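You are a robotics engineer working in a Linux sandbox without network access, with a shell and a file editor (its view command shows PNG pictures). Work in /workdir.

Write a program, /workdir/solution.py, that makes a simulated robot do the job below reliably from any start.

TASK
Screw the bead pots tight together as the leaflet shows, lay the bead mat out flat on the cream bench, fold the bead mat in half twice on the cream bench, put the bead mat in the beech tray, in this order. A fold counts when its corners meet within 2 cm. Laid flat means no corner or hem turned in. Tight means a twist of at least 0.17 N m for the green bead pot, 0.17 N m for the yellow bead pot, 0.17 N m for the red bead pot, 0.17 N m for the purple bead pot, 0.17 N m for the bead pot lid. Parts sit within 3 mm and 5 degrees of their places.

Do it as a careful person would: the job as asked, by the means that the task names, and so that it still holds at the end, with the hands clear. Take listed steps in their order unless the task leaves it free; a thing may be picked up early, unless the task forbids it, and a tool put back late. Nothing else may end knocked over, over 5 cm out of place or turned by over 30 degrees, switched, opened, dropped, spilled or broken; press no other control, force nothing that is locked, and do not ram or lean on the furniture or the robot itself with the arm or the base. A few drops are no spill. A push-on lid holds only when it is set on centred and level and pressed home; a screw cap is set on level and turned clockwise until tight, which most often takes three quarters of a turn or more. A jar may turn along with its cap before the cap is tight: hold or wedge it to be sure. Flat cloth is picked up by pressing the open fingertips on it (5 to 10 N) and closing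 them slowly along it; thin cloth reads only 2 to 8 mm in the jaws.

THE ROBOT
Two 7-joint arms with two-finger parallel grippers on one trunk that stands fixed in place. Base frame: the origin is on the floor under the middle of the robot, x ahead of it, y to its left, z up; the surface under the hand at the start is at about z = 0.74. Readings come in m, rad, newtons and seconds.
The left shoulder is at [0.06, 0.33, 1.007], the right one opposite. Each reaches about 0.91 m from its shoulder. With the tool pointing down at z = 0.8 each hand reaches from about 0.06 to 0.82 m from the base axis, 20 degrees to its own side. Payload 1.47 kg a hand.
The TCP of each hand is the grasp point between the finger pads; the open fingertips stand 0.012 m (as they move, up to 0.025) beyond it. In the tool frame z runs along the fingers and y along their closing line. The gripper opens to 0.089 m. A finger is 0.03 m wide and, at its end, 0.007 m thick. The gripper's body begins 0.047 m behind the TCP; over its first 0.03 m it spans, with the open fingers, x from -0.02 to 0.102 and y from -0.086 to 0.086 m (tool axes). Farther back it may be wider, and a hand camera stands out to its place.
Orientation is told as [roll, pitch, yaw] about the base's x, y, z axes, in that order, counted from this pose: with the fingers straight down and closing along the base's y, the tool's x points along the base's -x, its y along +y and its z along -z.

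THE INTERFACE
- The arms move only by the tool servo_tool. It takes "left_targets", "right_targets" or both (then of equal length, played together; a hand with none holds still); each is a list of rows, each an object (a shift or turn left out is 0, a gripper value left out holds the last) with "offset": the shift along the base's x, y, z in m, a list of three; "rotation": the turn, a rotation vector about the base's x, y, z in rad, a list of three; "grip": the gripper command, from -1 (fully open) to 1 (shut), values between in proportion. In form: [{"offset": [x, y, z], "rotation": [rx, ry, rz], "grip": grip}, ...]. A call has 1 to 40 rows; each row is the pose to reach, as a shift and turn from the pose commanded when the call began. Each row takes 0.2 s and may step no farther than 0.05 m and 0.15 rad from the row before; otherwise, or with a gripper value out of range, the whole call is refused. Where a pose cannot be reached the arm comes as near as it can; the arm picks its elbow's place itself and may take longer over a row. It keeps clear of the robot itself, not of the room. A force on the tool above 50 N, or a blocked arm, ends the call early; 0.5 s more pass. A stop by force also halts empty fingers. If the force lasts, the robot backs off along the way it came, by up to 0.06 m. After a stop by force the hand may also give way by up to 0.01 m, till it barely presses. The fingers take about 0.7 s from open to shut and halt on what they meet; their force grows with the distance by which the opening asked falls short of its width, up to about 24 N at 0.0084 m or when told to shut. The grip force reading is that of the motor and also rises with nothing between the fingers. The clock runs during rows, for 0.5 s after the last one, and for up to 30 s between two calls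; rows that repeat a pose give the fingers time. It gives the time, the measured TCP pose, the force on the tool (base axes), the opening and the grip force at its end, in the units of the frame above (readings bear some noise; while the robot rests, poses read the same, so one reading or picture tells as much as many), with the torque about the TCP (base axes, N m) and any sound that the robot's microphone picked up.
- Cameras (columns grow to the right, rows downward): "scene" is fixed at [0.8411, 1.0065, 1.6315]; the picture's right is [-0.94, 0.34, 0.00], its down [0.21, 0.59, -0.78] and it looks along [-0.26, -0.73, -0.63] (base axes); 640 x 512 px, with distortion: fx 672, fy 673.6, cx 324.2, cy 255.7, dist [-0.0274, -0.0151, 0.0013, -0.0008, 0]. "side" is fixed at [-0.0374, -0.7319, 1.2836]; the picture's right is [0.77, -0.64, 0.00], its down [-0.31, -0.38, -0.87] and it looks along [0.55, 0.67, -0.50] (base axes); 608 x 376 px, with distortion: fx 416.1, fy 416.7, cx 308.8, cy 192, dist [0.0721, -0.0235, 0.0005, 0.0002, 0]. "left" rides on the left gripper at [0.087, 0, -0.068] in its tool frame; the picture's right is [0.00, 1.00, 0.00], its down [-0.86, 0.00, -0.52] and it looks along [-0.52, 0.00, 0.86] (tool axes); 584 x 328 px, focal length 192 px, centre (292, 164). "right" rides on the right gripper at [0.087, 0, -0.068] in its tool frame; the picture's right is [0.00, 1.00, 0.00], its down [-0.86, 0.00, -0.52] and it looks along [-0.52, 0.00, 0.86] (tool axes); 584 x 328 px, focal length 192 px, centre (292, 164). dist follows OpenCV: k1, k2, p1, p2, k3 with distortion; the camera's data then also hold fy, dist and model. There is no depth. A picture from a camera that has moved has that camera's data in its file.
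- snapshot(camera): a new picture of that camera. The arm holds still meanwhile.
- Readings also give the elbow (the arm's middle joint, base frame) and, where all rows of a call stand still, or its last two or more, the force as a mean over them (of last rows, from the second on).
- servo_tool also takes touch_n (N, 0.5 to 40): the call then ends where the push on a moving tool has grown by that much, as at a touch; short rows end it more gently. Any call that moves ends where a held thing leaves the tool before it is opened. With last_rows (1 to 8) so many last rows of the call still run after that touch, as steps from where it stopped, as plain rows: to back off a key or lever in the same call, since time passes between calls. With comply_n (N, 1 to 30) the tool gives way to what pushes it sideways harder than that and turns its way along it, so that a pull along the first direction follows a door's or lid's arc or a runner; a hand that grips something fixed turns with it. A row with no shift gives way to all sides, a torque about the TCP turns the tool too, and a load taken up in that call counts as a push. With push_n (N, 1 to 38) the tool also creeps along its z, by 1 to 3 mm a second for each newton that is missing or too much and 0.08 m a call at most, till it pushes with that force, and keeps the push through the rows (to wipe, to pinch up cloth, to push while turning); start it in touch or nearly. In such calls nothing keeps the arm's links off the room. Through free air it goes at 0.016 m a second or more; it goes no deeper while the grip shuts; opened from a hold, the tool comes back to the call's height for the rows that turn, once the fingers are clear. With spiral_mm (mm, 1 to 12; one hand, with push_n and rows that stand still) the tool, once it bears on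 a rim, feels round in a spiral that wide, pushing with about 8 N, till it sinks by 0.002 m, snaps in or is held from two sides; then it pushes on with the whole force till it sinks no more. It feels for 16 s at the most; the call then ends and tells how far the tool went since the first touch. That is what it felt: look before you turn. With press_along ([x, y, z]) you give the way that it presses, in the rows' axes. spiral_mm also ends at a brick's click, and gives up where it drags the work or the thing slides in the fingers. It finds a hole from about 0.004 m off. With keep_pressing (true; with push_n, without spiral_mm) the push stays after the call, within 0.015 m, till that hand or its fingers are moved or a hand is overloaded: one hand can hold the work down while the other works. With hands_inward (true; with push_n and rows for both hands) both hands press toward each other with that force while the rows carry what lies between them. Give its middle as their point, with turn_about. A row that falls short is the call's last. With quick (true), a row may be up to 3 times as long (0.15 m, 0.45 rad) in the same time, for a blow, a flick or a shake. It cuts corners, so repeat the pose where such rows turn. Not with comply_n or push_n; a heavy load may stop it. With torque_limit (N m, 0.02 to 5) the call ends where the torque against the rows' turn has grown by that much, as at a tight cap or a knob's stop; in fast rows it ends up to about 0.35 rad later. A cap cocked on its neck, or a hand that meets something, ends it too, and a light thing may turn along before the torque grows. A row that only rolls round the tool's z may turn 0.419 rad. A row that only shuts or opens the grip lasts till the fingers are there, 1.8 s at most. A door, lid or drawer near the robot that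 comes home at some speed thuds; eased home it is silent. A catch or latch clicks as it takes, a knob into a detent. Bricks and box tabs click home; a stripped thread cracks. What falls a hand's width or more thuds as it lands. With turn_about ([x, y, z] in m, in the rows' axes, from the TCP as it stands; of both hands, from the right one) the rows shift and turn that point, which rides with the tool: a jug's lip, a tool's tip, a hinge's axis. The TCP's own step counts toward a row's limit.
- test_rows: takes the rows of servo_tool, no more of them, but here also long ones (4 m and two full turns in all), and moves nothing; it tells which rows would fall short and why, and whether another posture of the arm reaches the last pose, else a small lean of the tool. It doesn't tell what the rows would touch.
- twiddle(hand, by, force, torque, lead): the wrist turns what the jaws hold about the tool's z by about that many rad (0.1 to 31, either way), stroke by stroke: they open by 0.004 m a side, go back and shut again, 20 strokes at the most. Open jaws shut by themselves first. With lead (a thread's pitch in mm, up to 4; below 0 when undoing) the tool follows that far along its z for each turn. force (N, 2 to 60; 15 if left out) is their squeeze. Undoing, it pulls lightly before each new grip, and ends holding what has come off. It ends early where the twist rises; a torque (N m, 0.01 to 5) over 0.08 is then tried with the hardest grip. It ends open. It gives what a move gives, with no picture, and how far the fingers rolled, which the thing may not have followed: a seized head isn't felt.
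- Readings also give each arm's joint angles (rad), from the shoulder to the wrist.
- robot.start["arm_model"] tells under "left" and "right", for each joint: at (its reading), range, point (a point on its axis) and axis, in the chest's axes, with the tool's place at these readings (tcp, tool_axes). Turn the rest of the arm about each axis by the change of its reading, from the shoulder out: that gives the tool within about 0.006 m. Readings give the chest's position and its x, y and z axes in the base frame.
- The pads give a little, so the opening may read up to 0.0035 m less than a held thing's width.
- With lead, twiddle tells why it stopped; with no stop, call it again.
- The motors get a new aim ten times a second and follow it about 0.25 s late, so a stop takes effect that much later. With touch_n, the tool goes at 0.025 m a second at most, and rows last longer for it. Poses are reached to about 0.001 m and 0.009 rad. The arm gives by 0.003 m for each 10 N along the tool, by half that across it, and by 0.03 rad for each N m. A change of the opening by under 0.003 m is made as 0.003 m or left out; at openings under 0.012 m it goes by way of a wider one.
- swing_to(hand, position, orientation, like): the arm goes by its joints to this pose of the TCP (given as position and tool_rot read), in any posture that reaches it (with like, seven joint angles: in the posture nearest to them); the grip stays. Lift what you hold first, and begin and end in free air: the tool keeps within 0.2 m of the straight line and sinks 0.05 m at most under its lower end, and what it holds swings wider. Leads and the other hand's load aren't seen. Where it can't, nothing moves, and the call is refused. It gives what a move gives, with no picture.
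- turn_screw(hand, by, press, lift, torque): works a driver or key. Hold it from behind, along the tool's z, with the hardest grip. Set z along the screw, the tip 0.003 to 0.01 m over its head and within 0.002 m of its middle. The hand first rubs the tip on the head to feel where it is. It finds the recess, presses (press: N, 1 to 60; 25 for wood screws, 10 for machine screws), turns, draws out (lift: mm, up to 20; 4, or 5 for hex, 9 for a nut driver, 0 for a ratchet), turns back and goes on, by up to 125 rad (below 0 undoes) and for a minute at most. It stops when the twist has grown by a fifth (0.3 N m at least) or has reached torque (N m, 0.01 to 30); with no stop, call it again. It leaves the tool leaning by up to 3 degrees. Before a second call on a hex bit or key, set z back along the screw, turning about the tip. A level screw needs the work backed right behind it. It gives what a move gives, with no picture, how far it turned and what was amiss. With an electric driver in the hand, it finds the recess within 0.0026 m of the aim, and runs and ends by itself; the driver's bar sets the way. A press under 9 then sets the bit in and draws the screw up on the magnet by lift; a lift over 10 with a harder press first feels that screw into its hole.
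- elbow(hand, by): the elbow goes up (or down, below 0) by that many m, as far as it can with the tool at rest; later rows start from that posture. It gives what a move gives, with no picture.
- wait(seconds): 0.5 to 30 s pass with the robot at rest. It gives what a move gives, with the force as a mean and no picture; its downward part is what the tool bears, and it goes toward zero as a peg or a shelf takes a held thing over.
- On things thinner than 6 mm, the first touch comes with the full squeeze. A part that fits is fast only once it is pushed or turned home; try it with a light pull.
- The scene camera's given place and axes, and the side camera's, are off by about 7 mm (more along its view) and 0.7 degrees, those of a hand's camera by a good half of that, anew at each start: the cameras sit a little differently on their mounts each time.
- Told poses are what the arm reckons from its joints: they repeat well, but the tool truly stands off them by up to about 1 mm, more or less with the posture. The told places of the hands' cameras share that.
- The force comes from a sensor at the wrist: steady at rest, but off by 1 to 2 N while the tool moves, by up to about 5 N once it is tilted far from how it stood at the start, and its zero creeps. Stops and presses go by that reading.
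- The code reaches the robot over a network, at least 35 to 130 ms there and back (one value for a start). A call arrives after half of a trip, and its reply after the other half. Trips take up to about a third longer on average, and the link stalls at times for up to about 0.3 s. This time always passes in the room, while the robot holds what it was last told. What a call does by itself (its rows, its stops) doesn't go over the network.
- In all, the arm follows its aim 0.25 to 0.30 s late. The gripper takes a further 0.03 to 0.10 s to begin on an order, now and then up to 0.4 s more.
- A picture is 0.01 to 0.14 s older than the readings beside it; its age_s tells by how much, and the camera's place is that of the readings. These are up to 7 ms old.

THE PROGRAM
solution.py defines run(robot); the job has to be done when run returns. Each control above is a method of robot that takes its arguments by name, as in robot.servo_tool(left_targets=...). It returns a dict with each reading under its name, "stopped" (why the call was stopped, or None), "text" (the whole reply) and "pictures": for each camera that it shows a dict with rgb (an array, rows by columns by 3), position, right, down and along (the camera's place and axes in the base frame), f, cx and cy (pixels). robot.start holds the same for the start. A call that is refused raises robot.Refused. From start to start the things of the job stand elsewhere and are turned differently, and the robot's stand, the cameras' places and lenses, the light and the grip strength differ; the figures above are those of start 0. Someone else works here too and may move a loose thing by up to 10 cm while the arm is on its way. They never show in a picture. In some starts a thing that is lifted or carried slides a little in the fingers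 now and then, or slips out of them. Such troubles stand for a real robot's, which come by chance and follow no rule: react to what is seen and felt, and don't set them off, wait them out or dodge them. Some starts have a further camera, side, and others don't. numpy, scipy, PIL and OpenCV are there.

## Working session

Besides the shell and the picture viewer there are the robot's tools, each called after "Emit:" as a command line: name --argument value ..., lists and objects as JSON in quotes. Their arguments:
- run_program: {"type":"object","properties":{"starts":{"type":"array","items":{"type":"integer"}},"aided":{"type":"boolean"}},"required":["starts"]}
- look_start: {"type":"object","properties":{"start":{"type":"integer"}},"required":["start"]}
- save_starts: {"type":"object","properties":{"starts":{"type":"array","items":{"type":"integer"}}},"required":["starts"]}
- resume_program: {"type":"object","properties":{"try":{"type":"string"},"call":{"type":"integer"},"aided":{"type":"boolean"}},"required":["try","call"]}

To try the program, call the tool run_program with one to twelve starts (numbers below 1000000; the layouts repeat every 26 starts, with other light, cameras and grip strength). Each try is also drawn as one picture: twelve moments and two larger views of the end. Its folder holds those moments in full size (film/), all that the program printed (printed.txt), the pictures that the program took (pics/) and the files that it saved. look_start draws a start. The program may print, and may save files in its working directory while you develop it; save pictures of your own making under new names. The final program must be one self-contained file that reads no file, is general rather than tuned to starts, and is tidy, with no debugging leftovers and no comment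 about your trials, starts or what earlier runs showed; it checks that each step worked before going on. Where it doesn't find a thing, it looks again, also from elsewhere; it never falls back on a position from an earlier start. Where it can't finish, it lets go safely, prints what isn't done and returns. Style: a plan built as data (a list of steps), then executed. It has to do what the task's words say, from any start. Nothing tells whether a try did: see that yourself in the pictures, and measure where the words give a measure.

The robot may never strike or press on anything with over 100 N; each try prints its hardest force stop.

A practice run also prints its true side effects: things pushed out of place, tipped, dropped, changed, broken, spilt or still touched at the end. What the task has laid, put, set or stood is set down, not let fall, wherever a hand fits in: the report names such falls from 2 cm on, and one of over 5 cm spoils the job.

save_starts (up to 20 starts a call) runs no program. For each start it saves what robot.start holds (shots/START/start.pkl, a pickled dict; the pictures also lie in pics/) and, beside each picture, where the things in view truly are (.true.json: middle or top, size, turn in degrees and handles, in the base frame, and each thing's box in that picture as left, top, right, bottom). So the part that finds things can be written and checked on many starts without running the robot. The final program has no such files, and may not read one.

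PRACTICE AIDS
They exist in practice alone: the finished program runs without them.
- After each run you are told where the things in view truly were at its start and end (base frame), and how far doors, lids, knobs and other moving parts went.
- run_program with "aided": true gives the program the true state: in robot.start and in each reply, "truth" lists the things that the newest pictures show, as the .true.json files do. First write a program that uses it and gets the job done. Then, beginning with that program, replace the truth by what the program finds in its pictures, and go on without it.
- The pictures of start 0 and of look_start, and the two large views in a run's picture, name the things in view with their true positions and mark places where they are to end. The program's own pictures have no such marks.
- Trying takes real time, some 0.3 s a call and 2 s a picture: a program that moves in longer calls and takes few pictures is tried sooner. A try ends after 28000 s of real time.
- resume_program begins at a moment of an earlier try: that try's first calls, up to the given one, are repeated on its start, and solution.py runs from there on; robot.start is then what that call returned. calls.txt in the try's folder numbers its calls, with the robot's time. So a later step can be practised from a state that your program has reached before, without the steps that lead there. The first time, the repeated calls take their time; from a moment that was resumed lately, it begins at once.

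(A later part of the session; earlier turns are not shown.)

```bash
cd /workdir/dev; cat src/00_head.py src/10_motion.py src/35_shape.py src/90_plan.py
```

```text
"""Screw the bead pots into a tower, lay the bead mat flat, fold it twice, put it in the tray."""
import itertools
import math
from dataclasses import dataclass, replace

import cv2
import numpy as np
from scipy import ndimage, optimize
from scipy.spatial.transform import Rotation

BENCH_Z = 0.74
SIDES = ("left", "right")
SHOULDER = {"left": np.array([0.06, 0.33, 1.007]), "right": np.array([0.06, -0.33, 1.007])}
OUTWARD = {"left": 1.0, "right": -1.0}
FULL_OPENING = 0.0888

BENCH_SIZE = np.array([0.60, 1.22])
LEAFLET_WIDTH, LEAFLET_DEPTH, LEAFLET_HEIGHT = 0.42, 0.195, 0.265
TRAY_SIZE, TRAY_HEIGHT, TRAY_FLOOR, TRAY_HUE = np.array([0.26, 0.23]), 0.025, 0.005, 58
MAT_LONG, MAT_SHORT, MAT_HUE = 0.35, 0.25, -105
POT_RADIUS, BEAD_RADIUS, BEAD_HEIGHT, POT_PITCH = 0.025, 0.021, 0.025, 0.026


@dataclass(frozen=True)
class Part:
    """A pot or the lid; hue and strength are those of its colour against the cream bench."""
    name: str
    hue: float
    strength: float
    height: float = 0.031


BLUE = Part("blue bead pot", -110, 0.60)
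LID = Part("bead pot lid", -103, 0.14, 0.013)
TOWER = (BLUE, Part("green bead pot", 178, 0.38), Part("yellow bead pot", 80, 0.55),
         Part("red bead pot", 20, 0.52), Part("purple bead pot", -64, 0.48), LID)


class Trouble(Exception):
    """A step could not be finished."""


class Setback(Trouble):
    """The mat slipped or came to lie badly, so that some of the work has to be done again."""


def unit(v):
    v = np.asarray(v, float)
    return v / max(np.linalg.norm(v), 1e-9)


def dist(a, b):
    return float(np.linalg.norm(np.asarray(a, float) - np.asarray(b, float)))


def heading(v):
    return math.atan2(v[1], v[0])


def toward(angle):
    return np.array([math.cos(angle), math.sin(angle)])


def wrap(angle):
    return (angle + math.pi) % math.tau - math.pi


def above(xy, height):
    """The point (or points) at a height over the bench."""
    xy = np.asarray(xy, float)[..., :2]
    return np.concatenate([xy, np.broadcast_to(BENCH_Z + np.asarray(height), xy.shape[:-1])[..., None]], -1)


# ---------------------------------------------------------------- moving the arms

TOOL_DOWN = np.diag([-1.0, 1.0, -1.0])
REACH_MARGIN = 0.012
USUAL_POSTURE = {"left": [1.3, -0.45, -0.9, 2.2, -0.4, 1.2, -2.55], "right": [1.2, -0.25, -0.7, 2.2, -0.2, 1.2, -2.55]}


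@dataclass(frozen=True)
class Pose:
    """A place of the TCP. Yaw is not wrapped; a positive pitch raises the hand's camera."""
    at: np.ndarray
    yaw: float
    pitch: float = 0.0
    width: float = None
    roll: float = 0.0

    @property
    def angles(self):
        return np.array([self.roll, self.pitch, self.yaw])

    @property
    def axes(self):
        return Rotation.from_euler("xyz", self.angles).as_matrix() @ TOOL_DOWN

    @property
    def height(self):
        return float(self.at[2] - BENCH_Z)

    def raised(self, by, **changes):
        return replace(self, at=self.at + (0.0, 0.0, by), **changes)

    def over(self, xy, height=None, **changes):
        return replace(self, at=above(xy, self.height if height is None else height), **changes)

    def steps_to(self, goal, step, turn):
        return max(1, math.ceil(dist(self.at, goal.at) / step), math.ceil(dist(self.angles, goal.angles) / turn))

    def blend(self, goal, count):
        """Evenly spaced poses on the way to the goal, which is the last of them."""
        shares = np.arange(1, count + 1)[:, None] / count
        return [Pose(at, yaw, pitch, goal.width, roll) for at, (roll, pitch, yaw) in
                zip(self.at + shares * (goal.at - self.at), self.angles + shares * (goal.angles - self.angles))]


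def tip_length(width):
    """How far the fingertips stand beyond the TCP at an opening."""
    return math.sqrt(0.055 ** 2 - (0.0355 - (FULL_OPENING - width) / 2) ** 2) - 0.030


def grip_value(width):
    return float(np.clip(1 - 2 * width / FULL_OPENING, -1, 1))


def spare_reach(side, at, along=(0.0, 0.0, -1.0)):
    """How much the arm could still stretch with the TCP at a point (or points) and the fingers along a line."""
    along = np.asarray(along)
    out = at - 0.247 * along - SHOULDER[side]
    across = out - (out * along).sum(-1, keepdims=True) * along
    across /= np.maximum(np.linalg.norm(across, axis=-1, keepdims=True), 1e-6)
    return 0.645 - np.linalg.norm(out - 0.076 * across, axis=-1)


def reaches(side, *poses):
    return all(spare_reach(side, pose.at, pose.axes[:, 2]) > REACH_MARGIN for pose in poses)


def leaned(side, pose):
    """An upright pose, with the fingers leaning away from the shoulder as far as the reach demands."""
    ahead = toward(bearing(side, pose.at) - pose.yaw)
    for lean in np.sin(np.arange(0.0, 1.1, 0.05)):
        roll = math.asin(lean * ahead[1])
        leaning = replace(pose, roll=roll, pitch=-math.asin(lean * ahead[0] / math.cos(roll)))
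        if reaches(side, leaning):
            break
    return leaning


def bearing(side, xy):
    return heading(np.asarray(xy)[:2] - SHOULDER[side][:2])


def yaw_range(side, xy):
    """The yaws that the wrist takes with ease over a place, lowest first."""
    ahead = bearing(side, xy)
    ends = ahead + OUTWARD[side] * np.array([0.0, 5.5])
    return float(ends.min()), float(ends.max())


def yaws_like(side, xy, yaw, period=math.tau):
    low, high = yaw_range(side, xy)
    first = low + (yaw - low) % period
    return [float(y) for y in np.arange(first, high + 1e-9, period)]


class Arms:
    """The robot's controls in terms of absolute poses."""

    def __init__(self, robot):
        self.robot = robot
        self.now = robot.start

    def call(self, control, **arguments):
        """Runs a control; returns why it ended early, if it did."""
        self.now = getattr(self.robot, control)(**arguments)
        return self.now["stopped"] or ("out of reach" if "out of reach" in self.now["text"] else None)

    def read(self, side, name):
        return np.array(self.now[f"{side}_{name}"], float)

    def at(self, side):
        return self.read(side, "position")

    def opening(self, side):
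        return float(self.read(side, "opening"))

    def axes(self, side):
        return Rotation.from_euler("xyz", self.read(side, "tool_rot")).as_matrix() @ TOOL_DOWN

    def pose(self, side):
        roll, pitch, yaw = self.read(side, "tool_rot")
        rough = OUTWARD[side] * (self.read(side, "joint angles")[6] + math.pi)
        return Pose(self.at(side), rough + wrap(yaw - rough), pitch, None, roll)

    def sampled(self, paths, step):
        """The paths of one or both hands, cut into rows of equal count."""
        last = {side: self.pose(side) for side in paths}
        rows = {side: [] for side in paths}
        for leg in zip(*paths.values()):
            goals = dict(zip(paths, leg))
            count = max(last[side].steps_to(goal, step, 0.135) for side, goal in goals.items())
            for side, goal in goals.items():
                rows[side] += last[side].blend(goal, count)
            last = goals
        return rows

    def follow(self, paths, step=0.04, settle=0, **options):
        """Moves through lists of poses, {side: [pose, ...]}; returns why it stopped early, if so."""
        rows = {side: poses + poses[-1:] * settle for side, poses in self.sampled(paths, step).items()}
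        origin = {side: (self.at(side), self.axes(side)) for side in rows}
        while any(rows.values()):
            count = min(self.rows_in_call(poses, origin[side][1]) for side, poses in rows.items())
            targets = {f"{side}_targets": [self.row(pose, *origin[side]) for pose in poses[:count]]
                       for side, poses in rows.items()}
            stopped = self.call("servo_tool", **targets, **options)
            if stopped:
                return stopped
            origin = {side: (poses[count - 1].at, poses[count - 1].axes) for side, poses in rows.items()}
            rows = {side: poses[count:] for side, poses in rows.items()}
        return None

    @staticmethod
    def rows_in_call(poses, axes):
        turns = [Rotation.from_matrix(pose.axes @ axes.T).magnitude() for pose in poses[:40]]
        return next((i for i, turn in enumerate(turns) if turn > 2.95), len(turns))

    @staticmethod
    def row(pose, at, axes):
        row = {"offset": (pose.at - at).tolist(),
               "rotation": Rotation.from_matrix(pose.axes @ axes.T).as_rotvec().tolist()}
        if pose.width is not None:
            row["grip"] = grip_value(pose.width)
        return row

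    def go(self, side, *poses, **options):
        return self.follow({side: list(poses)}, **options)

    def go_exactly(self, side, pose, step=0.02):
        stopped = self.go(side, pose, step=step, settle=1)
        if not stopped and dist(self.at(side), pose.at) > 0.0005:
            stopped = self.go(side, pose, settle=1)
        return stopped

    def rows(self, side, rows, **options):
        return self.call("servo_tool", **{f"{side}_targets": rows}, **options)

    def grip(self, side, width):
        self.rows(side, [{"grip": grip_value(width)}])
        return self.opening(side)

    def roll(self, angles, step=0.4, settle=0, **options):
        """Turns upright tools on the spot, {side: angle}, anticlockwise from above if positive."""
        count = max(1, math.ceil(max(map(abs, angles.values())) / step))
        shares = np.minimum(np.arange(1, count + settle + 1) / count, 1)
        return self.call("servo_tool", **{f"{side}_targets": [{"rotation": [0, 0, angle * share]} for share in shares]
                                          for side, angle in angles.items()}, **options)

    def weigh(self, side):
        """The downward pull on a hand at rest."""
        self.rows(side, [{}] * 4)
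        return -float(self.read(side, "ft_force")[2])

    def awkward(self, side):
        """Whether the arm stands mirrored or with its elbow locked straight."""
        joints = self.read(side, "joint angles")
        return joints[3] < 0.25 or abs(wrap(joints[0] - USUAL_POSTURE[side][0])) > 1.9

    def raise_elbow(self, side):
        """Lifts the elbow if it has sagged to one side of the line from the shoulder to the hand."""
        ahead = toward(bearing(side, self.at(side) - 0.247 * self.axes(side)[:, 2]))
        elbow = self.read(side, "elbow") - SHOULDER[side]
        if abs(ahead[0] * elbow[1] - ahead[1] * elbow[0]) > 0.14:
            note("   elbow", side, self.read(side, "elbow"), self.read(side, "joint angles"))  # dev
            self.call("elbow", hand=side, by=max(0.28 - elbow[2], 0.02))
            note("   elbow", side, self.read(side, "elbow"), self.read(side, "joint angles"))  # dev

    def resettle(self, side, at):
        self.call("swing_to", hand=side, position=list(at), orientation=[0.0, 0.0, 0.0], like=USUAL_POSTURE[side])

    def ease(self, side):
        """Takes a push back, so that the arm no longer springs."""
        for _ in range(3):
            if self.read(side, "ft_force")[2] > 2.5:
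                self.rows(side, [{}] * 3, push_n=1)


# ---------------------------------------------------------------- the mat's outline

@dataclass(frozen=True)
class Tip:
    """A corner of the mat's outline, with the two ways in which the outline leaves it."""
    xy: np.ndarray
    arms: np.ndarray

    @property
    def inward(self):
        return unit(self.arms.sum(0))

    @property
    def angle(self):
        return math.acos(np.clip(self.arms[0] @ self.arms[1], -1, 1))

    def arms_toward(self, xy):
        """The arms, that one first which points more nearly at a place."""
        return self.arms[np.argsort(-self.arms @ (xy - self.xy))]


class Shape:
    """The mat's outline on the bench, from the cells that it covers in every view."""

    def __init__(self, views, grid, height=0.002):
        points = above(grid.points, height)
        share = np.min([np.where(view.sample(view.clear, points) > 0.99, view.sample(mat_share(view), points), np.inf)
                        for view in views], axis=0)
        self.grid, self.unseen = grid, np.isinf(share)
        covered = cv2.GaussianBlur(np.where(self.unseen, 0, share).astype(np.float32), (0, 0), 0.7) > 0.5
        self.mask = ndimage.binary_fill_holes(largest_patch(covered))
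        self.share = self.mask.sum() * grid.cell ** 2 / (MAT_LONG * MAT_SHORT)
        contours = cv2.findContours(self.mask.astype(np.uint8), cv2.RETR_EXTERNAL, cv2.CHAIN_APPROX_NONE)[0]
        self.rim = grid.place(contours[0][:, 0, ::-1]) if contours else np.zeros((1, 2))

    @property
    def found(self):
        return self.share > 0.1

    @property
    def whole(self):
        """Whether the views show the mat and all of its rim."""
        return self.found and (ndimage.binary_dilation(self.mask, iterations=2) & self.unseen).sum() < 12

    @property
    def centre(self):
        return self.grid.points[self.mask].mean(0)

    @property
    def box(self):
        """The least rectangle about the outline; its longer side comes first and points to the left."""
        centre, size, degrees = cv2.minAreaRect(self.rim.astype(np.float32))
        return Box(np.array(centre), np.sort(size)[::-1], math.radians(degrees + 90 * (size[1] > size[0])) % math.pi)

    @property
    def corners(self):
        """The outermost points toward the box's corners: near left, near right, far right and far left."""
        local = self.box.local(self.rim)
        return self.rim[[np.argmax(local @ signs) for signs in ((1, 1), (-1, 1), (-1, -1), (1, -1))]]

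    @property
    def sides(self):
        """The lengths between the corners: near, right, far and left."""
        return np.linalg.norm(self.corners - np.roll(self.corners, -1, 0), axis=1)

    @property
    def dents(self):
        """How far the outline strays from the straight lines between its corners."""
        quad = self.corners.astype(np.float32)
        return max(abs(cv2.pointPolygonTest(quad, tuple(point), True)) for point in self.rim)

    def tips(self, span=0.03, widest=2.3):
        """The outline's corners, the sharpest first."""
        count = round(span / self.grid.cell / 1.1)
        ahead, behind = (np.roll(self.rim, shift, 0) - self.rim for shift in (-count, count))
        angles = (np.arctan2(*behind.T[::-1]) - np.arctan2(*ahead.T[::-1])) % math.tau
        if cv2.contourArea(self.rim.astype(np.float32), oriented=True) < 0:
            angles = math.tau - angles
        angles = ndimage.gaussian_filter1d(angles, 1.0, mode="wrap")
        sharpest = (angles == ndimage.minimum_filter1d(angles, 2 * count - 1, mode="wrap")) & (angles < widest)
        return [Tip(self.rim[i], np.array([unit(ahead[i]), unit(behind[i])]))
                for i in sorted(np.flatnonzero(sharpest), key=lambda i: angles[i])]


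def largest_patch(mask):
    labels, count = ndimage.label(mask)
    return labels == 1 + np.argmax(np.bincount(labels.ravel(), minlength=2)[1:]) if count else mask


# ---------------------------------------------------------------- the plan

@dataclass(frozen=True)
class Step:
    words: str
    action: object
    arguments: tuple = ()


PLAN = [
    Step("find the things on the bench", survey),
    Step(f"stand the {BLUE.name} in the open", stand_base),
    *(Step(f"screw on the {part.name}", screw_on, (part,)) for part in TOWER[1:]),
    Step("tighten the tower and stand it aside", tighten),
    Step("lay the bead mat out flat", lay_flat),
    Step("fold the bead mat once", fold_lengthwise),
    Step("fold the bead mat again", fold_across),
    Step("put the bead mat in the tray", put_in_tray),
]


def run(robot):
    worker = Worker(robot)
    for number, step in enumerate(PLAN):
        note("STEP", step.words)  # dev
        try:
            step.action(worker, *step.arguments)
        except (Trouble, robot.Refused) as trouble:
            print(f"Stopped: {trouble}. Not done: " + "; ".join(left.words for left in PLAN[number:]) + ".")
            return
    print("The job is done.")
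```

```bash
cd /workdir/dev; cat src/50_worker.py src/20_view.py; cat devlog.py x/lib.py x/bed.py; cat sm.sh ml.sh hp.py mm.py
```

```text
# ---------------------------------------------------------------- the worker

def other_side(side):
    return SIDES[1 - SIDES.index(side)]


class Worker:
    """The robot together with what it has learnt of the scene."""

    def __init__(self, robot):
        self.arms = Arms(robot)
        self.cameras = {side: Camera(robot.start["pictures"][side]) for side in SIDES}
        self.sightings, self.landmarks = [], {}
        self.scene = None
        self.hang = dict.fromkeys(SIDES, 0.0)
        self.pinches = {}
        self.trailing = np.zeros(2)

    def look(self, side):
        view = View(self.arms.robot.snapshot(camera=side)["pictures"][side], self.cameras[side])
        if self.scene:
            view.hide(leaflet_corners(self.scene.leaflet))
        return view

    def balls(self, side):
        return hand_balls([self.arms.pose(side)], self.arms.opening(side), self.hang[side])[0]

    def travel(self, side, goal, settle=1):
        """Moves a hand through free air; returns why it stopped early, if it did."""
        arms = self.arms
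        width = max(arms.opening(side), goal.width or 0.0)
        way = route(self.scene, side, arms.pose(side), goal, width, self.hang[side], self.balls(other_side(side)))
        if way is None:
            raise Trouble(f"the {side} hand finds no free way")
        note("travel", side, [(p.at.round(3).tolist(), round(p.yaw, 1)) for p in way])  # dev
        way = [replace(pose, width=goal.width) for pose in way]
        stopped = arms.go(side, *way, step=0.03 if self.hang[side] else 0.04, settle=settle)
        if stopped == "out of reach" and arms.awkward(side) and not self.hang[side]:
            arms.resettle(side, self.rest_pose(side).at)
        note("   travel end", arms.read(side, "elbow"), arms.read(side, "joint angles"))  # dev
        if not self.hang[side]:
            arms.raise_elbow(side)
        return stopped

    def rest_pose(self, side):
        outward = OUTWARD[side]
        aside = np.clip(outward * self.scene.bench.centre[1] + 0.55, 0.15, 0.6)
        return Pose(above((0.3, outward * aside), 0.23), outward * 0.9, width=FULL_OPENING)

    def rest(self, side):
        if dist(self.arms.at(side), self.rest_pose(side).at) > 0.03:
            self.travel(side, self.rest_pose(side), settle=0)

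    def outline(self, view, part, guess):
        return Outline(view, self.scene.stack_of(part), guess)

    def outline_place(self, view, part, guess, reach=0.012):
        """The exact place of a part, or of the tower, that stands near a guess, or None."""
        xy, contrast = self.outline(view, part, guess).fit(reach)
        DEV["n"] > 13 and note("   fit", part.name, contrast)  # dev
        return xy if contrast > 0.17 and np.abs(xy - guess).max() < reach else None

    def add_sighting(self, view, part, xy):
        landmark = self.landmarks.setdefault(part, len(self.sightings))
        self.sightings.append(Sighting(view, landmark, xy, *self.outline(view, part, xy).stretches(xy)))

    def calibrate(self):
        if self.sightings:
            places = calibrate(list(self.cameras.values()), self.sightings)
            self.scene.places.update({part: places[landmark] for part, landmark in self.landmarks.items()})

    def moved(self, part, xy=None):
        """Notes a part's new place, or that it has none."""
        self.landmarks.pop(part, None)
        self.scene.places.pop(part, None)
        if xy is not None:
            self.scene.places[part] = np.array(xy[:2])

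    def recognise(self, views, part, grid):
        free = (self.scene.leaflet.outside(grid.points) > 0.01) & (self.scene.bench.outside(grid.points) < -0.012)
        return spot(views, self.scene.stack_of(part), grid, free)

    def keep_track(self, view, part):
        """Notes it if a view shows that a part was moved; returns how surely it shows the part."""
        last = self.scene.places[part]
        xy, sure = self.recognise([view], part, Grid.around(last, 0.16, 0.003))
        if dist(xy, last) > 0.03 and sure > 0.6:
            note("moved", part.name, last, xy, sure)  # dev
            self.moved(part, xy)
        return (xy, sure) if dist(xy, self.scene.places[part]) < 0.03 else (last, 0.0)

    def locate(self, side, part, close=False):
        """Looks at a part from where the hand is and keeps track of its neighbours; returns its place or None."""
        view = self.look(side)
        for neighbour, xy in list(self.scene.places.items()):
            if neighbour is not part and dist(xy, self.arms.at(side)[:2]) < 0.2:
                self.keep_track(view, neighbour)
        for neighbour, xy in self.scene.places.items():
            if dist(xy, view.origin[:2]) < dist(self.scene.places[part], view.origin[:2]):
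                view.hide(can_corners(xy, self.scene.height(neighbour)))
        if self.hang[side]:
            view.hide(can_corners(self.arms.at(side)[:2], 0.02) + (0, 0, self.arms.pose(side).height - self.hang[side]))
        xy = self.outline_place(view, part, self.scene.places[part], 0.009) if close else None
        if xy is None and not self.hang[side]:
            rough, sure = self.keep_track(view, part)
            xy = self.outline_place(view, part, rough, 0.014) if sure > 0.42 else None
        if xy is None:
            return None
        if dist(xy, self.scene.places[part]) > 0.005:
            self.moved(part, xy)
        self.add_sighting(view, part, xy)
        self.calibrate()
        self.scene.places[part] = self.outline(view, part, xy).fit(0.004)[0]
        return self.scene.places[part]

    def lookouts(self):
        """Poses from which the hands, between them, see the whole bench."""
        near, middle = self.scene.bench.low[0], self.scene.bench.centre[1]
        for forward, aside in ((0.2, 0.3), (0.2, 0.0), (0.2, -0.3), (0.36, 0.42), (0.36, -0.42), (0.08, 0.12)):
            xy = np.array([near + forward, middle + aside])
            side = "left" if xy[1] > -0.02 else "right"
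            while not reaches(side, Pose(above(xy, 0.22), 0.0)):
                xy += 0.02 * unit(SHOULDER[side][:2] - xy)
            yield side, Pose(above(xy, 0.22), bearing(side, xy) + OUTWARD[side] * 0.1, 0.15, FULL_OPENING)

    def search(self, part):
        """Looks round the bench till a part is seen."""
        for side in SIDES:
            if self.arms.pose(side).height < 0.2:
                self.arms.go(side, self.arms.pose(side).over(self.arms.at(side), 0.21))
        views, grid = [], Grid(self.scene.bench.low, self.scene.bench.high, 0.003)
        for side, pose in self.lookouts():
            self.rest(other_side(side))
            self.travel(side, pose)
            views.append(self.look(side))
            xy, sure = self.recognise(views, part, grid)
            note("search", part.name, xy, sure)  # dev
            if sure > 0.62:
                break
        if sure < 0.35:
            raise Trouble(f"the {part.name} is nowhere to be seen")
        self.moved(part, xy)

    def map_mat(self, views):
        """Notes where the heaped mat lies."""
        scene = self.scene
        covered = fused(views, scene.grid, mat_share, 0.02)[0] > 0.45
        if BLUE in scene.places:
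            covered &= np.linalg.norm(scene.grid.points - scene.places[BLUE], axis=-1) > 0.036
        scene.note_mat(largest_patch(covered & (scene.leaflet.outside(scene.grid.points) > 0)))


def survey(worker):
    """Looks over the bench from several sides, finds the things and calibrates the hands' cameras."""
    arms = worker.arms
    views = [View(arms.robot.start["pictures"][side], worker.cameras[side]) for side in SIDES]
    middle = (arms.at("left")[1] + arms.at("right")[1]) / 2 - 0.04
    for side in SIDES:
        if arms.awkward(side):
            arms.resettle(side, arms.at(side) + (-0.03, OUTWARD[side] * 0.08, 0.05))
    for shift in (0.0, 0.08, -0.08):
        arms.follow({side: [Pose(above((0.42, middle + shift + OUTWARD[side] * 0.3), 0.27), 0.0, 0.25, FULL_OPENING)]
                     for side in SIDES}, settle=1)
        views += [worker.look(side) for side in SIDES]
        arms.follow({side: [Pose(above((0.47, middle + shift - 0.04 + OUTWARD[side] * 0.2), 0.17), OUTWARD[side] * 0.8)]
                     for side in SIDES})
        for turn in (2.2, 1.7):
            arms.roll({side: OUTWARD[side] * turn for side in SIDES}, settle=1)
            views += [worker.look(side) for side in SIDES]
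        arms.roll({side: OUTWARD[side] * -2.9 for side in SIDES})
        bench = find_bench(views)
        leaflet, tray = (find(views, bench) if bench else None for find in (find_leaflet, find_tray))
        if leaflet and tray:
            break
    else:
        raise Trouble("the bench, the leaflet or the tray is not to be seen")
    worker.scene = Scene(bench, leaflet, tray)
    for view in views:
        view.hide(leaflet_corners(leaflet))
    for part in TOWER:
        xy, sure = worker.recognise(views, part, Grid(bench.low, bench.high, 0.003))
        note("survey", part.name, xy, sure, off(part, xy))  # dev
        if sure > 0.45:
            worker.moved(part, xy)
            for view in views:
                if (exact := worker.outline_place(view, part, xy)) is not None:
                    worker.add_sighting(view, part, exact)
    worker.calibrate()
    worker.map_mat(views)
    for part in TOWER:
        if part not in worker.scene.places:
            worker.search(part)


# ---------------------------------------------------------------- pictures

class Grid:
    """Square cells on the bench plane; rows run along x, columns along y."""

    def __init__(self, low, high, cell):
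        self.low, self.cell = np.asarray(low, float), cell
        self.xs, self.ys = (np.arange(a, b, cell) for a, b in zip(low, high))
        self.points = np.stack(np.meshgrid(self.xs, self.ys, indexing="ij"), -1)

    @classmethod
    def around(cls, xy, reach, cell):
        return cls(np.asarray(xy)[:2] - reach, np.asarray(xy)[:2] + reach, cell)

    def place(self, index):
        return self.low + np.asarray(index) * self.cell

    def best(self, values):
        index = np.unravel_index(np.argmax(values), values.shape)
        return self.place(index), float(values[index])

    def value(self, values, xy):
        index = np.moveaxis((np.asarray(xy) - self.low) / self.cell, -1, 0)
        return ndimage.map_coordinates(values.astype(np.float32), index, order=1)

    def ring_mean(self, values, inner, outer):
        span = np.arange(-round(outer / self.cell), round(outer / self.cell) + 1) * self.cell
        radius = np.hypot(*np.meshgrid(span, span))
        kernel = ((radius >= inner) & (radius <= outer)).astype(np.float32)
        return cv2.filter2D(values.astype(np.float32), -1, kernel / kernel.sum())


class Camera:
    """A hand's camera: its lens, and what is learnt of how it sits on its mount and shows the bench."""

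    def __init__(self, picture):
        self.focal = np.array([picture["f"], picture.get("fy", picture["f"])], float)
        self.centre = np.array([picture["cx"], picture["cy"]], float)
        self.lens = picture.get("dist")
        self.mount = np.zeros(6)
        self.bench_chroma = None

    def pixels(self, local, mount):
        """Where points, given in the camera's told axes, show in its picture."""
        seen = (local - mount[:3]) @ Rotation.from_rotvec(mount[3:]).as_matrix()
        flat = seen[..., :2] / np.maximum(seen[..., 2:], 1e-3)
        if self.lens is not None:
            k1, k2, p1, p2, k3 = self.lens
            flat = np.clip(flat, -2.0, 2.0)
            square = (flat ** 2).sum(-1, keepdims=True)
            flat = (flat * (1 + square * (k1 + square * (k2 + square * k3)))
                    + 2 * flat * (flat @ (p2, p1))[..., None] + square * (p2, p1))
        return self.centre + self.focal * flat


class View:
    """A picture, with its colours told against those of the bench."""

    def __init__(self, picture, camera):
        self.camera = camera
        self.origin = np.array(picture["position"], float)
        self.frame = np.array([picture[axis] for axis in ("right", "down", "along")], float)
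        self.rgb = np.asarray(picture["rgb"], np.float32)
        red, green, blue = np.moveaxis(np.log(self.rgb + 8), -1, 0)
        self.light = (red + green + blue) / 3
        self.chroma = (red - green) / math.sqrt(2) + 1j * (red + green - 2 * blue) / math.sqrt(6)
        self.take_out_bench()
        self.clear = self.not_fingers()

    def take_out_bench(self):
        if self.camera.bench_chroma is None:
            patch = above(Grid.around(self.origin[:2] + (0.17, 0.0), (0.13, 0.35), 0.005).points, 0.0)
            bright = self.sample(self.light, patch, np.nan)
            bright = bright > np.nanpercentile(bright, 45)
            self.camera.bench_chroma = complex(*(np.median(self.sample(part, patch)[bright])
                                                 for part in (self.chroma.real, self.chroma.imag)))
        self.chroma -= self.camera.bench_chroma
        bench = (np.abs(self.chroma) < 0.06) & (self.light > np.percentile(self.light, 30))
        self.light -= np.median(self.light[bench]) if bench.sum() > 500 else np.percentile(self.light, 90)

    def not_fingers(self):
        chroma = self.smooth_chroma(1.5)
        dark = (self.light < -1.15) & ((chroma * toward_hue(MAT_HUE)).real < 0.33) & (np.abs(chroma) < 0.45)
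        labels = ndimage.label(cv2.morphologyEx(dark.astype(np.uint8), cv2.MORPH_OPEN, np.ones((5, 5), np.uint8)))[0]
        fingers = np.isin(labels, labels[-45:]) & (labels > 0)
        return 1.0 - cv2.dilate(fingers.astype(np.uint8), np.ones((5, 5), np.uint8)).astype(np.float32)

    def smooth_chroma(self, blur):
        real, imaginary = (cv2.GaussianBlur(part, (0, 0), blur) for part in (self.chroma.real, self.chroma.imag))
        return real + 1j * imaginary

    def hide(self, corners):
        """Leaves out what a solid with these corners covers."""
        points = np.concatenate([np.linspace(a, b, 12) for a in corners for b in corners])
        points = points[(points - self.origin) @ self.frame[2] > 0.02]
        if len(points) > 2:
            cv2.fillConvexPoly(self.clear, cv2.convexHull(self.pixels(points).round().astype(np.int32)), 0.0)

    def pixels(self, points):
        return self.camera.pixels((points - self.origin) @ self.frame.T, self.camera.mount)

    @staticmethod
    def at_pixels(image, pixels, outside=0.0):
        table = pixels.reshape(-1, pixels.shape[-2], 2).astype(np.float32)
        values = cv2.remap(np.ascontiguousarray(image, np.float32), np.clip(table, -9, 9999), None,
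                           cv2.INTER_LINEAR, borderValue=outside)
        return values.reshape(pixels.shape[:-1])

    def sample(self, image, points, outside=0.0):
        return self.at_pixels(image, self.pixels(points), outside)

    def tint(self, hue, strength):
        """Each pixel's share, 0 to 1, of a colour."""
        turned = self.chroma * toward_hue(hue)
        return np.clip((turned.real - 1.5 * np.maximum(np.abs(turned.imag) - 0.03, 0)) / strength, 0, 1)

    def dots(self):
        """Light specks such as beads show; edges and creases do not count."""
        green = cv2.GaussianBlur(self.rgb[..., 1], (0, 0), 0.6)
        slant = np.eye(7, dtype=np.uint8)
        lines = np.ones((1, 7), np.uint8), np.ones((7, 1), np.uint8), slant, slant[::-1].copy()
        smooth = np.max([cv2.morphologyEx(green, cv2.MORPH_OPEN, line) for line in lines], axis=0)
        return (green - smooth) / np.percentile(green, 85)

    def whiteness(self):
        """How much bluer and how much lighter than the bench the pale pixels are, and which they are."""
        pale = (np.abs(self.chroma) < 0.33) * self.clear
        bluer = (self.chroma * toward_hue(LID.hue)).real
        return bluer / LID.strength, (self.light + 0.8 * bluer) / 0.4, pale

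    def bare_bench(self):
        chroma = self.smooth_chroma(1.0)
        lines = np.abs(cv2.GaussianBlur(self.light, (0, 0), 0.8) - cv2.GaussianBlur(self.light, (0, 0), 2.0))
        return ((np.abs(chroma) < 0.14) & ((chroma * toward_hue(LID.hue)).real < 0.075)
                & (cv2.GaussianBlur(lines, (0, 0), 1.5) < 0.03)).astype(np.float32)


def toward_hue(hue):
    return np.complex64(np.exp(-1j * math.radians(hue)))


import time, traceback, pickle
np.set_printoptions(precision=4, suppress=True, linewidth=200)
DEV = {"truth": {}, "t": 0.0, "n": 0, "robot": None, "f": None, "pic": 0}
def note(*a):
    if DEV["f"] is None: DEV["f"] = open("log.txt", "w")
    print(f"[{DEV['n']} {DEV['t']:.0f}s]", *[round(x, 4) if isinstance(x, float) else x for x in a], file=DEV["f"], flush=True)
def off(part, xy):
    t = DEV["truth"].get(part.name)
    return None if t is None or xy is None else ("err", ((np.array(xy) - t["centre"][:2]) * 1000).round(1).tolist())
def state():
    if "truth" not in DEV["robot"].start: return ""
    DEV["robot"].snapshot(camera="left"); DEV["robot"].snapshot(camera="right")
    T = [DEV["truth"].get(p.name) for p in TOWER]; b = T[0]
    on = [t for t in T if t and dist(t["centre"][:2], b["centre"][:2]) < .03]
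    return (f"B{[round(v * 1000) for v in np.subtract(b['centre'], (0, 0, .74))]}/{b['tilt']:.0f} ".replace(", ", ",") +
            " ".join(f"{(u['centre'][2] - l['centre'][2]) * 1000:.0f}:{(l['yaw'] - u['yaw']) % 360:.0f}" for l, u in zip(on, on[1:])) +
            f" top{((np.array(on[-1]['centre']) - b['centre'])[:2] * 1000).round().astype(int).tolist()}/{on[-1]['tilt']:.0f}")
class Proxy:
    def __init__(self, robot): self.r = robot; self.start = robot.start; self.Refused = robot.Refused; self.keep(robot.start)
    def keep(self, r):
        for t in r.get("truth", []):
            if "centre" in t: DEV["truth"][t["name"]] = t
        DEV["t"] = r.get("time_s", DEV["t"])
    def __getattr__(self, name):
        def f(**k):
            r = getattr(self.r, name)(**k); DEV["n"] += 1; self.keep(r)
            if r.get("stopped") and "force on the tool changed" not in r["stopped"] and "torque" not in r["stopped"] or "out of reach" in r["text"]:
                note("  !", name, r.get("stopped"), [l for l in r["text"].splitlines() if "out of reach" in l])
            for l in r["text"].splitlines():
                if "sound" in l.lower() or "heard" in l.lower(): note("  ~", l)
            return r
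        return f
_run = run
def run(robot):
    DEV["robot"] = Proxy(robot)
    try: MAIN(DEV["robot"])
    except Exception:
        note(traceback.format_exc()[-400:]); print(traceback.format_exc().splitlines()[-1])
    note("END", state(), "cpu", time.process_time())
MAIN = _run
def mat_truth():
    t = DEV["truth"].get("bead mat")
    return None if t is None else np.array(t["own_corners"]) - (0, 0, .74)
def mat_state(fresh=False):
    if "truth" not in DEV["robot"].start: return ""
    if fresh: DEV["robot"].snapshot(camera="scene")
    t = DEV["truth"].get("bead mat"); c = mat_truth()
    d = lambda i, j: round(dist(c[i], c[j]) * 1000)
    return f"open {t['lies_open']} top {round((t['top_z'] - .74) * 1000)} d01,23,03,12,02,13 {[d(0,1), d(2,3), d(0,3), d(1,2), d(0,2), d(1,3)]} " + str((c * 1000).round().astype(int).tolist()).replace(" ", "")
def show(worker, views, shape, tag=None):
    c = shape.centre if shape.found else np.array([.45, 0]); g = Grid.around(c, (.18, .24), .0012)
    im = np.dstack([fused(views[:1], g, lambda v: v.rgb[..., k])[0] for k in range(3)]); seen = views[0].sample(views[0].clear, above(g.points, 0.)) > .9
    im[~seen] = np.dstack([fused(views, g, lambda v: v.rgb[..., k])[0] for k in range(3)])[~seen]
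    im = np.ascontiguousarray((255 * (im / 255).clip(0, 1) ** .75).astype(np.uint8)); px = lambda p: tuple(((np.array(p)[:2] - g.low) / g.cell)[::-1].round().astype(int).tolist())
    for p in shape.rim[::4]: cv2.circle(im, px(p), 0, (255, 255, 255), -1)
    for t in shape.tips(): cv2.circle(im, px(t.xy), 5, (0, 0, 0), 1)
    if mat_truth() is not None:
        for q, col in zip(mat_truth(), [(255, 0, 0), (0, 255, 0), (255, 255, 0), (255, 0, 255)]): cv2.circle(im, px(q), 2, col, -1)
    cv2.imwrite(f"m{DEV['n']:03d}.png", im[::-1, ::-1, ::-1])
    g = Grid.around(c, (.2, .3), .002); P = above(g.points, .002)
    np.savez_compressed(f"o{DEV['n']:03d}.npz", low=g.low, truth=mat_truth() if mat_truth() is not None else np.zeros((4, 3)), origins=[v.origin for v in views],
        maps=[np.where(v.sample(v.clear, P) > .99, np.clip(v.sample(mat_share(v), P), 0, 2) * 100, 255).astype(np.uint8) for v in views])
    note("mat", "area", round(shape.share, 3), shape.whole, mat_state())
def bare_worker(robot):
    """a worker for resumed experiments: the scene from the truth"""
    class R: pass
    start = dict(robot.start); start["pictures"] = {s: robot.snapshot(camera=s)["pictures"][s] for s in SIDES}; robot.start = start
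    w = Worker(robot); r = robot.snapshot(camera="scene"); T = {t["name"] + "/top" * ("top" in t): t for t in r["truth"]}
    T.update(DEV["truth"]); T.setdefault("beech tray", {"centre": [.418, -.386], "yaw": -90})
    b = Box(np.array(T["cream bench/top"]["top"][:2]), BENCH_SIZE); t = T["beech tray"]
    w.scene = Scene(b, Box(np.array([b.low[0] + .388 + LEAFLET_DEPTH / 2, b.centre[1]]), np.array([LEAFLET_DEPTH, LEAFLET_WIDTH])),
                    Box(np.array(t["centre"][:2]), TRAY_SIZE, math.radians(t["yaw"] + 90)))
    if BLUE.name in T and LID.name in T and dist(T[BLUE.name]["centre"][:2], T[LID.name]["centre"][:2]) < .02:
        w.scene.stack = list(TOWER); w.scene.places[BLUE] = np.array(T[BLUE.name]["centre"][:2])
    w.scene.mat_at = np.array(T['bead mat']['centre'][:2])
    return w
def show_notch(view, notch, peaks, clearness):
    g = Grid.around(notch + (.02, 0), (.09, .12), .0006); im = np.dstack([view.sample(view.rgb[..., k], above(g.points, .003)) for k in range(3)])
    np.savez_compressed(f"n{DEV['n']:03d}.npz", low=g.low, light=view.sample(view.light, above(g.points, .003)).astype(np.float16), notch=notch, peaks=[peaks[s].xy for s in SIDES])
    cv2.imwrite(f"m{DEV['n']:03d}.png", (255 * (im / 255).clip(0, 1) ** .6).astype(np.uint8)[::-1, ::-1, ::-1]); note("notch", {s: round(v, 3) for s, v in clearness.items()})
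def side_shot(robot, name, at, size=(150, 200)):
    try: p = robot.snapshot(camera="side")["pictures"]
    except robot.Refused: p = robot.snapshot(camera="scene")["pictures"]
    p = list(p.values())[0]
    d = np.array(at) - p["position"]; u = p["cx"] + p["f"] * (d @ p["right"]) / (d @ p["along"]); v = p["cy"] + p["f"] * (d @ p["down"]) / (d @ p["along"])
    im = cv2.getRectSubPix(np.ascontiguousarray(p["rgb"]), size, (float(u), float(v)))
    cv2.imwrite(f"m{DEV['n']:03d}.png", cv2.resize(im, None, fx=2, fy=2, interpolation=cv2.INTER_CUBIC)[..., ::-1]); note(name, mat_state())
def quick(a, sides, offs, rots=None):
    rots = rots or [(0, 0, 0)] * len(offs)
    return a.call("servo_tool", quick=True, **{s + "_targets": [{"offset": list(map(float, o)), "rotation": list(map(float, r))} for o, r in zip(offs, rots)] for s in sides})
def closeup(w, side):
    v = w.arms.robot.snapshot(camera=side)["pictures"][side]["rgb"]
    cv2.imwrite(f"m{DEV['n']:03d}.png", cv2.resize(np.ascontiguousarray(v[60:300, 152:432]), None, fx=1.5, fy=1.5, interpolation=cv2.INTER_CUBIC)[..., ::-1]); note("closeup", mat_state())
def clear_pots(w):
    """test bed only: sets the pots along the bench's ends, by the truth"""
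    a, s = w.arms, w.scene
    w.landmarks.clear(); w.sightings.clear()
    for part in TOWER: s.places[part] = np.array(DEV["truth"][part.name]["centre"][:2])
    for part in sorted(TOWER, key=lambda p: s.places[p][0]) + [None] + list(TOWER):
        if part is None: w.rest("left"); w.rest("right"); DEV["robot"].snapshot(camera="scene"); continue
        if abs(DEV["truth"][part.name]["centre"][1] - s.bench.centre[1]) > .49: continue
        for attempt in range(2):
            DEV["robot"].snapshot(camera="scene") if attempt else None
            xy = s.places[part] = np.array(DEV["truth"][part.name]["centre"][:2])
            found = grasps(w, part, SIDES, (0.0, 0.35, 0.6, -0.35, 0.8, 1.0))
            if not found: break
            _, side, pose = found[0]
            if dist(xy, a.at(other_side(side))[:2]) < .35: w.rest(other_side(side))
            w.travel(side, pose.raised(.05), settle=0); a.go(side, pose, step=.02)
            if abs(a.grip(side, 0.0) - .05) > .005:
                a.grip(side, .075); a.go(side, pose.raised(.06)); continue
            w.moved(part)
            pts = s.grid.points
            score = OUTWARD[side] * pts[..., 1] + .35 * pts[..., 0] - 5 * (s.room(pts) < .033) - 5 * ~upright_reach(side, pts)
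            to = s.grid.best(score)[0]
            pose = replace(pose, width=None)
            goal = Pose(above(to, hang_of(s, part)), min(yaws_like(side, to, math.pi / 2, math.pi), key=lambda y: abs(y - pose.yaw)))
            a.go(side, pose.raised(.09), goal.raised(.09), goal.raised(.003), step=.045); a.grip(side, .056); a.go(side, goal.raised(.08))
            w.moved(part, to); break
def bed(robot):
    w = Worker(robot); survey(w); clear_pots(w); note("STEP lay"); return w
def resumed(robot):
    w = bare_worker(robot)
    for part in TOWER:
        if part.name in DEV["truth"] and len(w.scene.stack) == 1: w.scene.places[part] = np.array(DEV["truth"][part.name]["centre"][:2])
    return w
#!/bin/bash
# one line a run: the acts and how open the mat lay before each
for d in /workdir/runs/$1; do echo "$(basename $d): $(sed -n '/STEP lay/,$p' $d/log.txt | awk '/mat area/{o=$8; n=substr($1,2)} /ACT/{printf "%s:%s %s, ", n, o, $4} /peeled/{printf "(%s) ", $4=="None"?"no":"yes"} /\] span/{printf "[%.2f] ", $4} /setback|Trouble|Refused|Error|STEP (fold|put)|folded\?|in tray|!/{s=$0; sub(/^\[[0-9]+ [0-9]+s\] */,"",s); printf "<%s> ", substr(s,1,48)} END{printf "end %s", o}')"; done
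#!/bin/bash
# ml.sh run [drop] [width]: the log from the mat on
for d in /workdir/runs/$1; do echo "== $(basename $d)"; if grep -q 'STEP lay' $d/log.txt; then sed -n '/STEP lay/,$p' $d/log.txt; else tail -12 $d/log.txt; fi | grep -Ev "travel|elbow|${2:-stretch}" | sed -E "s/ +/ /g; s/ bead (pot|mat)//g; s/np.float64//g; s/d01,23,03,12,02,13 //; s/, /,/g; s/'//g; s/^\[([0-9]+) [0-9]+s\]/\1/" | cut -c1-${3:-150}; done
import sys
from u import *
ims=[];labs=[]
for a in sys.argv[2:]:
    r,n=a.split(':'); im=cv2.imread(f'/workdir/runs/{r}/m{int(n):03d}.png')[40:-20,10:-10,::-1].astype(float)
    g=im[...,2]; m=(im[...,2]-im[...,0])>40; w=cv2.erode(m.astype(np.uint8),np.ones((5,5))).astype(float)
    f=lambda s:cv2.GaussianBlur(g*w,(0,0),s)/np.maximum(cv2.GaussianBlur(w,(0,0),s),1e-3)
    v=np.where(m,np.clip(128+(f(.9)-f(6))*18,0,255),235).astype(np.uint8)
    ims.append(np.dstack([v]*3)); labs.append(a.replace('start',''))
save('s',sheet(ims,int(sys.argv[1]),labs))
# sheet of the mat pictures of runs: mm.py [cols] [scale] run[:from[:to]] ...
import sys
from u import *
a=sys.argv[1:]; cols=int(a.pop(0)); sc=float(a.pop(0)); ims=[]; labs=[]
for r in a:
    r,*rg=r.split(':'); lo=int(rg[0]) if rg else 0; hi=int(rg[1]) if len(rg)>1 else 9999
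    for d in sorted(glob.glob(f'/workdir/runs/{r}*' if 'start' not in r else f'/workdir/runs/{r}')):
        fs=sorted(glob.glob(d+'/m[0-9]*.png'),key=lambda f:int(os.path.basename(f)[1:-4]))
        if lo<0: fs=fs[lo:]
        for f in fs:
            n=int(os.path.basename(f)[1:-4])
            if lo<=n<=hi: ims.append(cv2.resize(cv2.imread(f)[...,::-1],None,fx=sc,fy=sc,interpolation=cv2.INTER_AREA)); labs.append(os.path.basename(d).replace('start','')+f':{n}')
save('s',sheet(ims,cols,labs))
```

```bash
cd /workdir/dev; ./ml.sh '044_start11' 'hem |flat\?|span' 150 | tail -32; ./ml.sh '044_start6' 'hem |flat\?|span' 150 | tail -24; nproc
```

```text
126 ACT hem
131 pinched {left: (0.0032,0.0351),right: (0.0024,0.0341)}
140 laid open 0.78 top 28 [248,271,195,229,368,297] [[305,121,5],[312,-127,1],[538,-164,1],[498,103,28]]
149 mat area 0.875 True open 0.84 top 26 [310,268,210,244,396,333] [[300,149,12],[302,-161,2],[546,-161,2],[504,103,26]]
149 ACT hem
154 pinched {left: (0.0015,0.0347),right: (0.002,0.0326)}
176 laid open 0.91 top 25 [351,298,234,229,397,399] [[319,128,14],[383,-217,1],[602,-150,1],[552,144,9]]
184 mat area 0.961 True open 0.94 top 23 [347,339,248,231,426,410] [[325,126,14],[374,-217,1],[604,-195,1],[572,142,13]]
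184 ACT smooth True
194 mat area 0.99 True open 0.97 top 14 [344,343,249,245,428,418] [[342,120,14],[366,-223,1],[611,-213,1],[591,129,12]]
194 ACT smooth False
204 mat area 0.998 True open 0.98 top 12 [349,343,252,254,435,423] [[336,121,9],[361,-227,1],[615,-212,1],[588,130,12]]
204 STEP fold the once
209 mat area 0.998 True open 0.98 top 12 [349,343,252,254,435,423] [[336,121,9],[361,-227,1],[615,-212,1],[588,130,12]]
214 pinched {left: (0.0024,0.0329),right: (0.0024,0.0336)}
217 laid open 0.49 top 23 [348,352,12,9,354,346] [[408,174,13],[409,-174,5],[416,-180,6],[410,172,1]]
223 mat area 0.52 True open 0.51 top 14 [347,352,13,11,354,345] [[408,174,14],[408,-173,5],[416,-180,7],[410,172,1]]
223 folded? [8.9 4.4] 0.52 8
223 STEP fold the again
228 mat area 0.516 True open 0.51 top 14 [347,352,13,11,354,345] [[408,174,14],[408,-173,5],[416,-180,7],[410,172,1]]
233 pinched {left: (0.0043,0.0279)}
235 hung open 0.07 top 207 [46,2,41,6,41,8] [[411,298,41],[432,258,32],[431,264,30],[432,265,28]]
237 laid open 0.26 top 30 [23,10,26,7,26,15] [[406,73,15],[423,66,1],[429,70,3],[427,80,1]]
243 mat area 0.278 True open 0.28 top 21 [23,9,26,8,26,15] [[406,73,15],[423,66,1],[429,71,3],[427,80,1]]
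243 folded? [ 5.6 18.9] 0.278 15
243 STEP put the in the tray
248 mat area 0.276 True open 0.28 top 21 [23,9,26,8,26,15] [[406,73,15],[423,66,1],[429,71,3],[427,80,1]]
253 pinched {right: (0.0069,0.0375)}
259 mat area 0.275 True open 0.28 top 27 [24,4,26,5,27,6] [[402,-318,22],[419,-315,6],[423,-312,6],[420,-309,6]]
259 in tray -0.0136
259 folded? [ 7.4 18.3] 0.275 11
261 END B[529,-626,16]/0 top[0,0]/0 cpu 16.8603
163 ACT hem
168 pinched {left: (0.0025,0.0355),right: (0.0025,0.0333)}
177 laid open 0.9 top 18 [354,280,242,253,397,404] [[551,177,7],[553,-177,1],[304,-134,1],[311,146,1]]
186 mat area 0.998 True open 0.96 top 11 [349,352,252,254,429,436] [[554,171,11],[556,-178,1],[302,-176,1],[302,176,2]]
186 STEP fold the once
191 mat area 0.995 True open 0.96 top 11 [349,352,252,254,429,436] [[554,171,11],[556,-178,1],[302,-176,1],[302,176,2]]
196 pinched {left: (0.0025,0.0341),right: (0.0025,0.034)}
199 laid open 0.48 top 22 [354,355,8,6,352,357] [[415,175,1],[416,-179,1],[410,-177,2],[414,178,8]]
205 mat area 0.518 True open 0.52 top 12 [354,354,8,7,351,357] [[415,175,1],[416,-179,1],[410,-176,2],[413,178,8]]
205 folded? [6. 7.] 0.518 5
205 STEP fold the again
210 mat area 0.517 True open 0.52 top 12 [354,354,8,7,351,357] [[415,175,1],[416,-179,1],[410,-176,2],[413,178,8]]
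215 pinched {left: (0.0027,0.0336)}
217 hung open 0.1 top 214 [36,36,23,65,51,53] [[509,280,12],[529,250,7],[468,254,29],[490,282,24]]
219 laid open 0.26 top 34 [65,25,21,90,45,78] [[480,88,1],[538,58,1],[448,56,3],[462,77,3]]
225 mat area 0.28 True open 0.28 top 25 [66,24,23,90,45,79] [[481,88,1],[539,57,1],[449,56,3],[462,76,3]]
225 folded? [12.8 26.8] 0.28 19
225 STEP put the in the tray
230 mat area 0.278 True open 0.28 top 25 [66,24,23,90,45,79] [[481,88,1],[539,57,1],[449,56,3],[462,76,3]]
236 pinched {right: (0.002,0.0377)}
242 mat area 0.291 True open 0.29 top 31 [44,12,24,75,35,64] [[493,-259,8],[533,-262,27],[461,-274,9],[473,-273,9]]
242 in tray -0.0048
242 folded? [27.5 29.1] 0.291 31
244 END B[571,538,16]/0 top[0,0]/0 cpu 17.5353
2
```

```bash
cd /workdir/dev; rm -f /workdir/view/s.png; python3 mm.py 6 0.55 044_start11:-6 044_start6:-6
```

```text
(no output)
```

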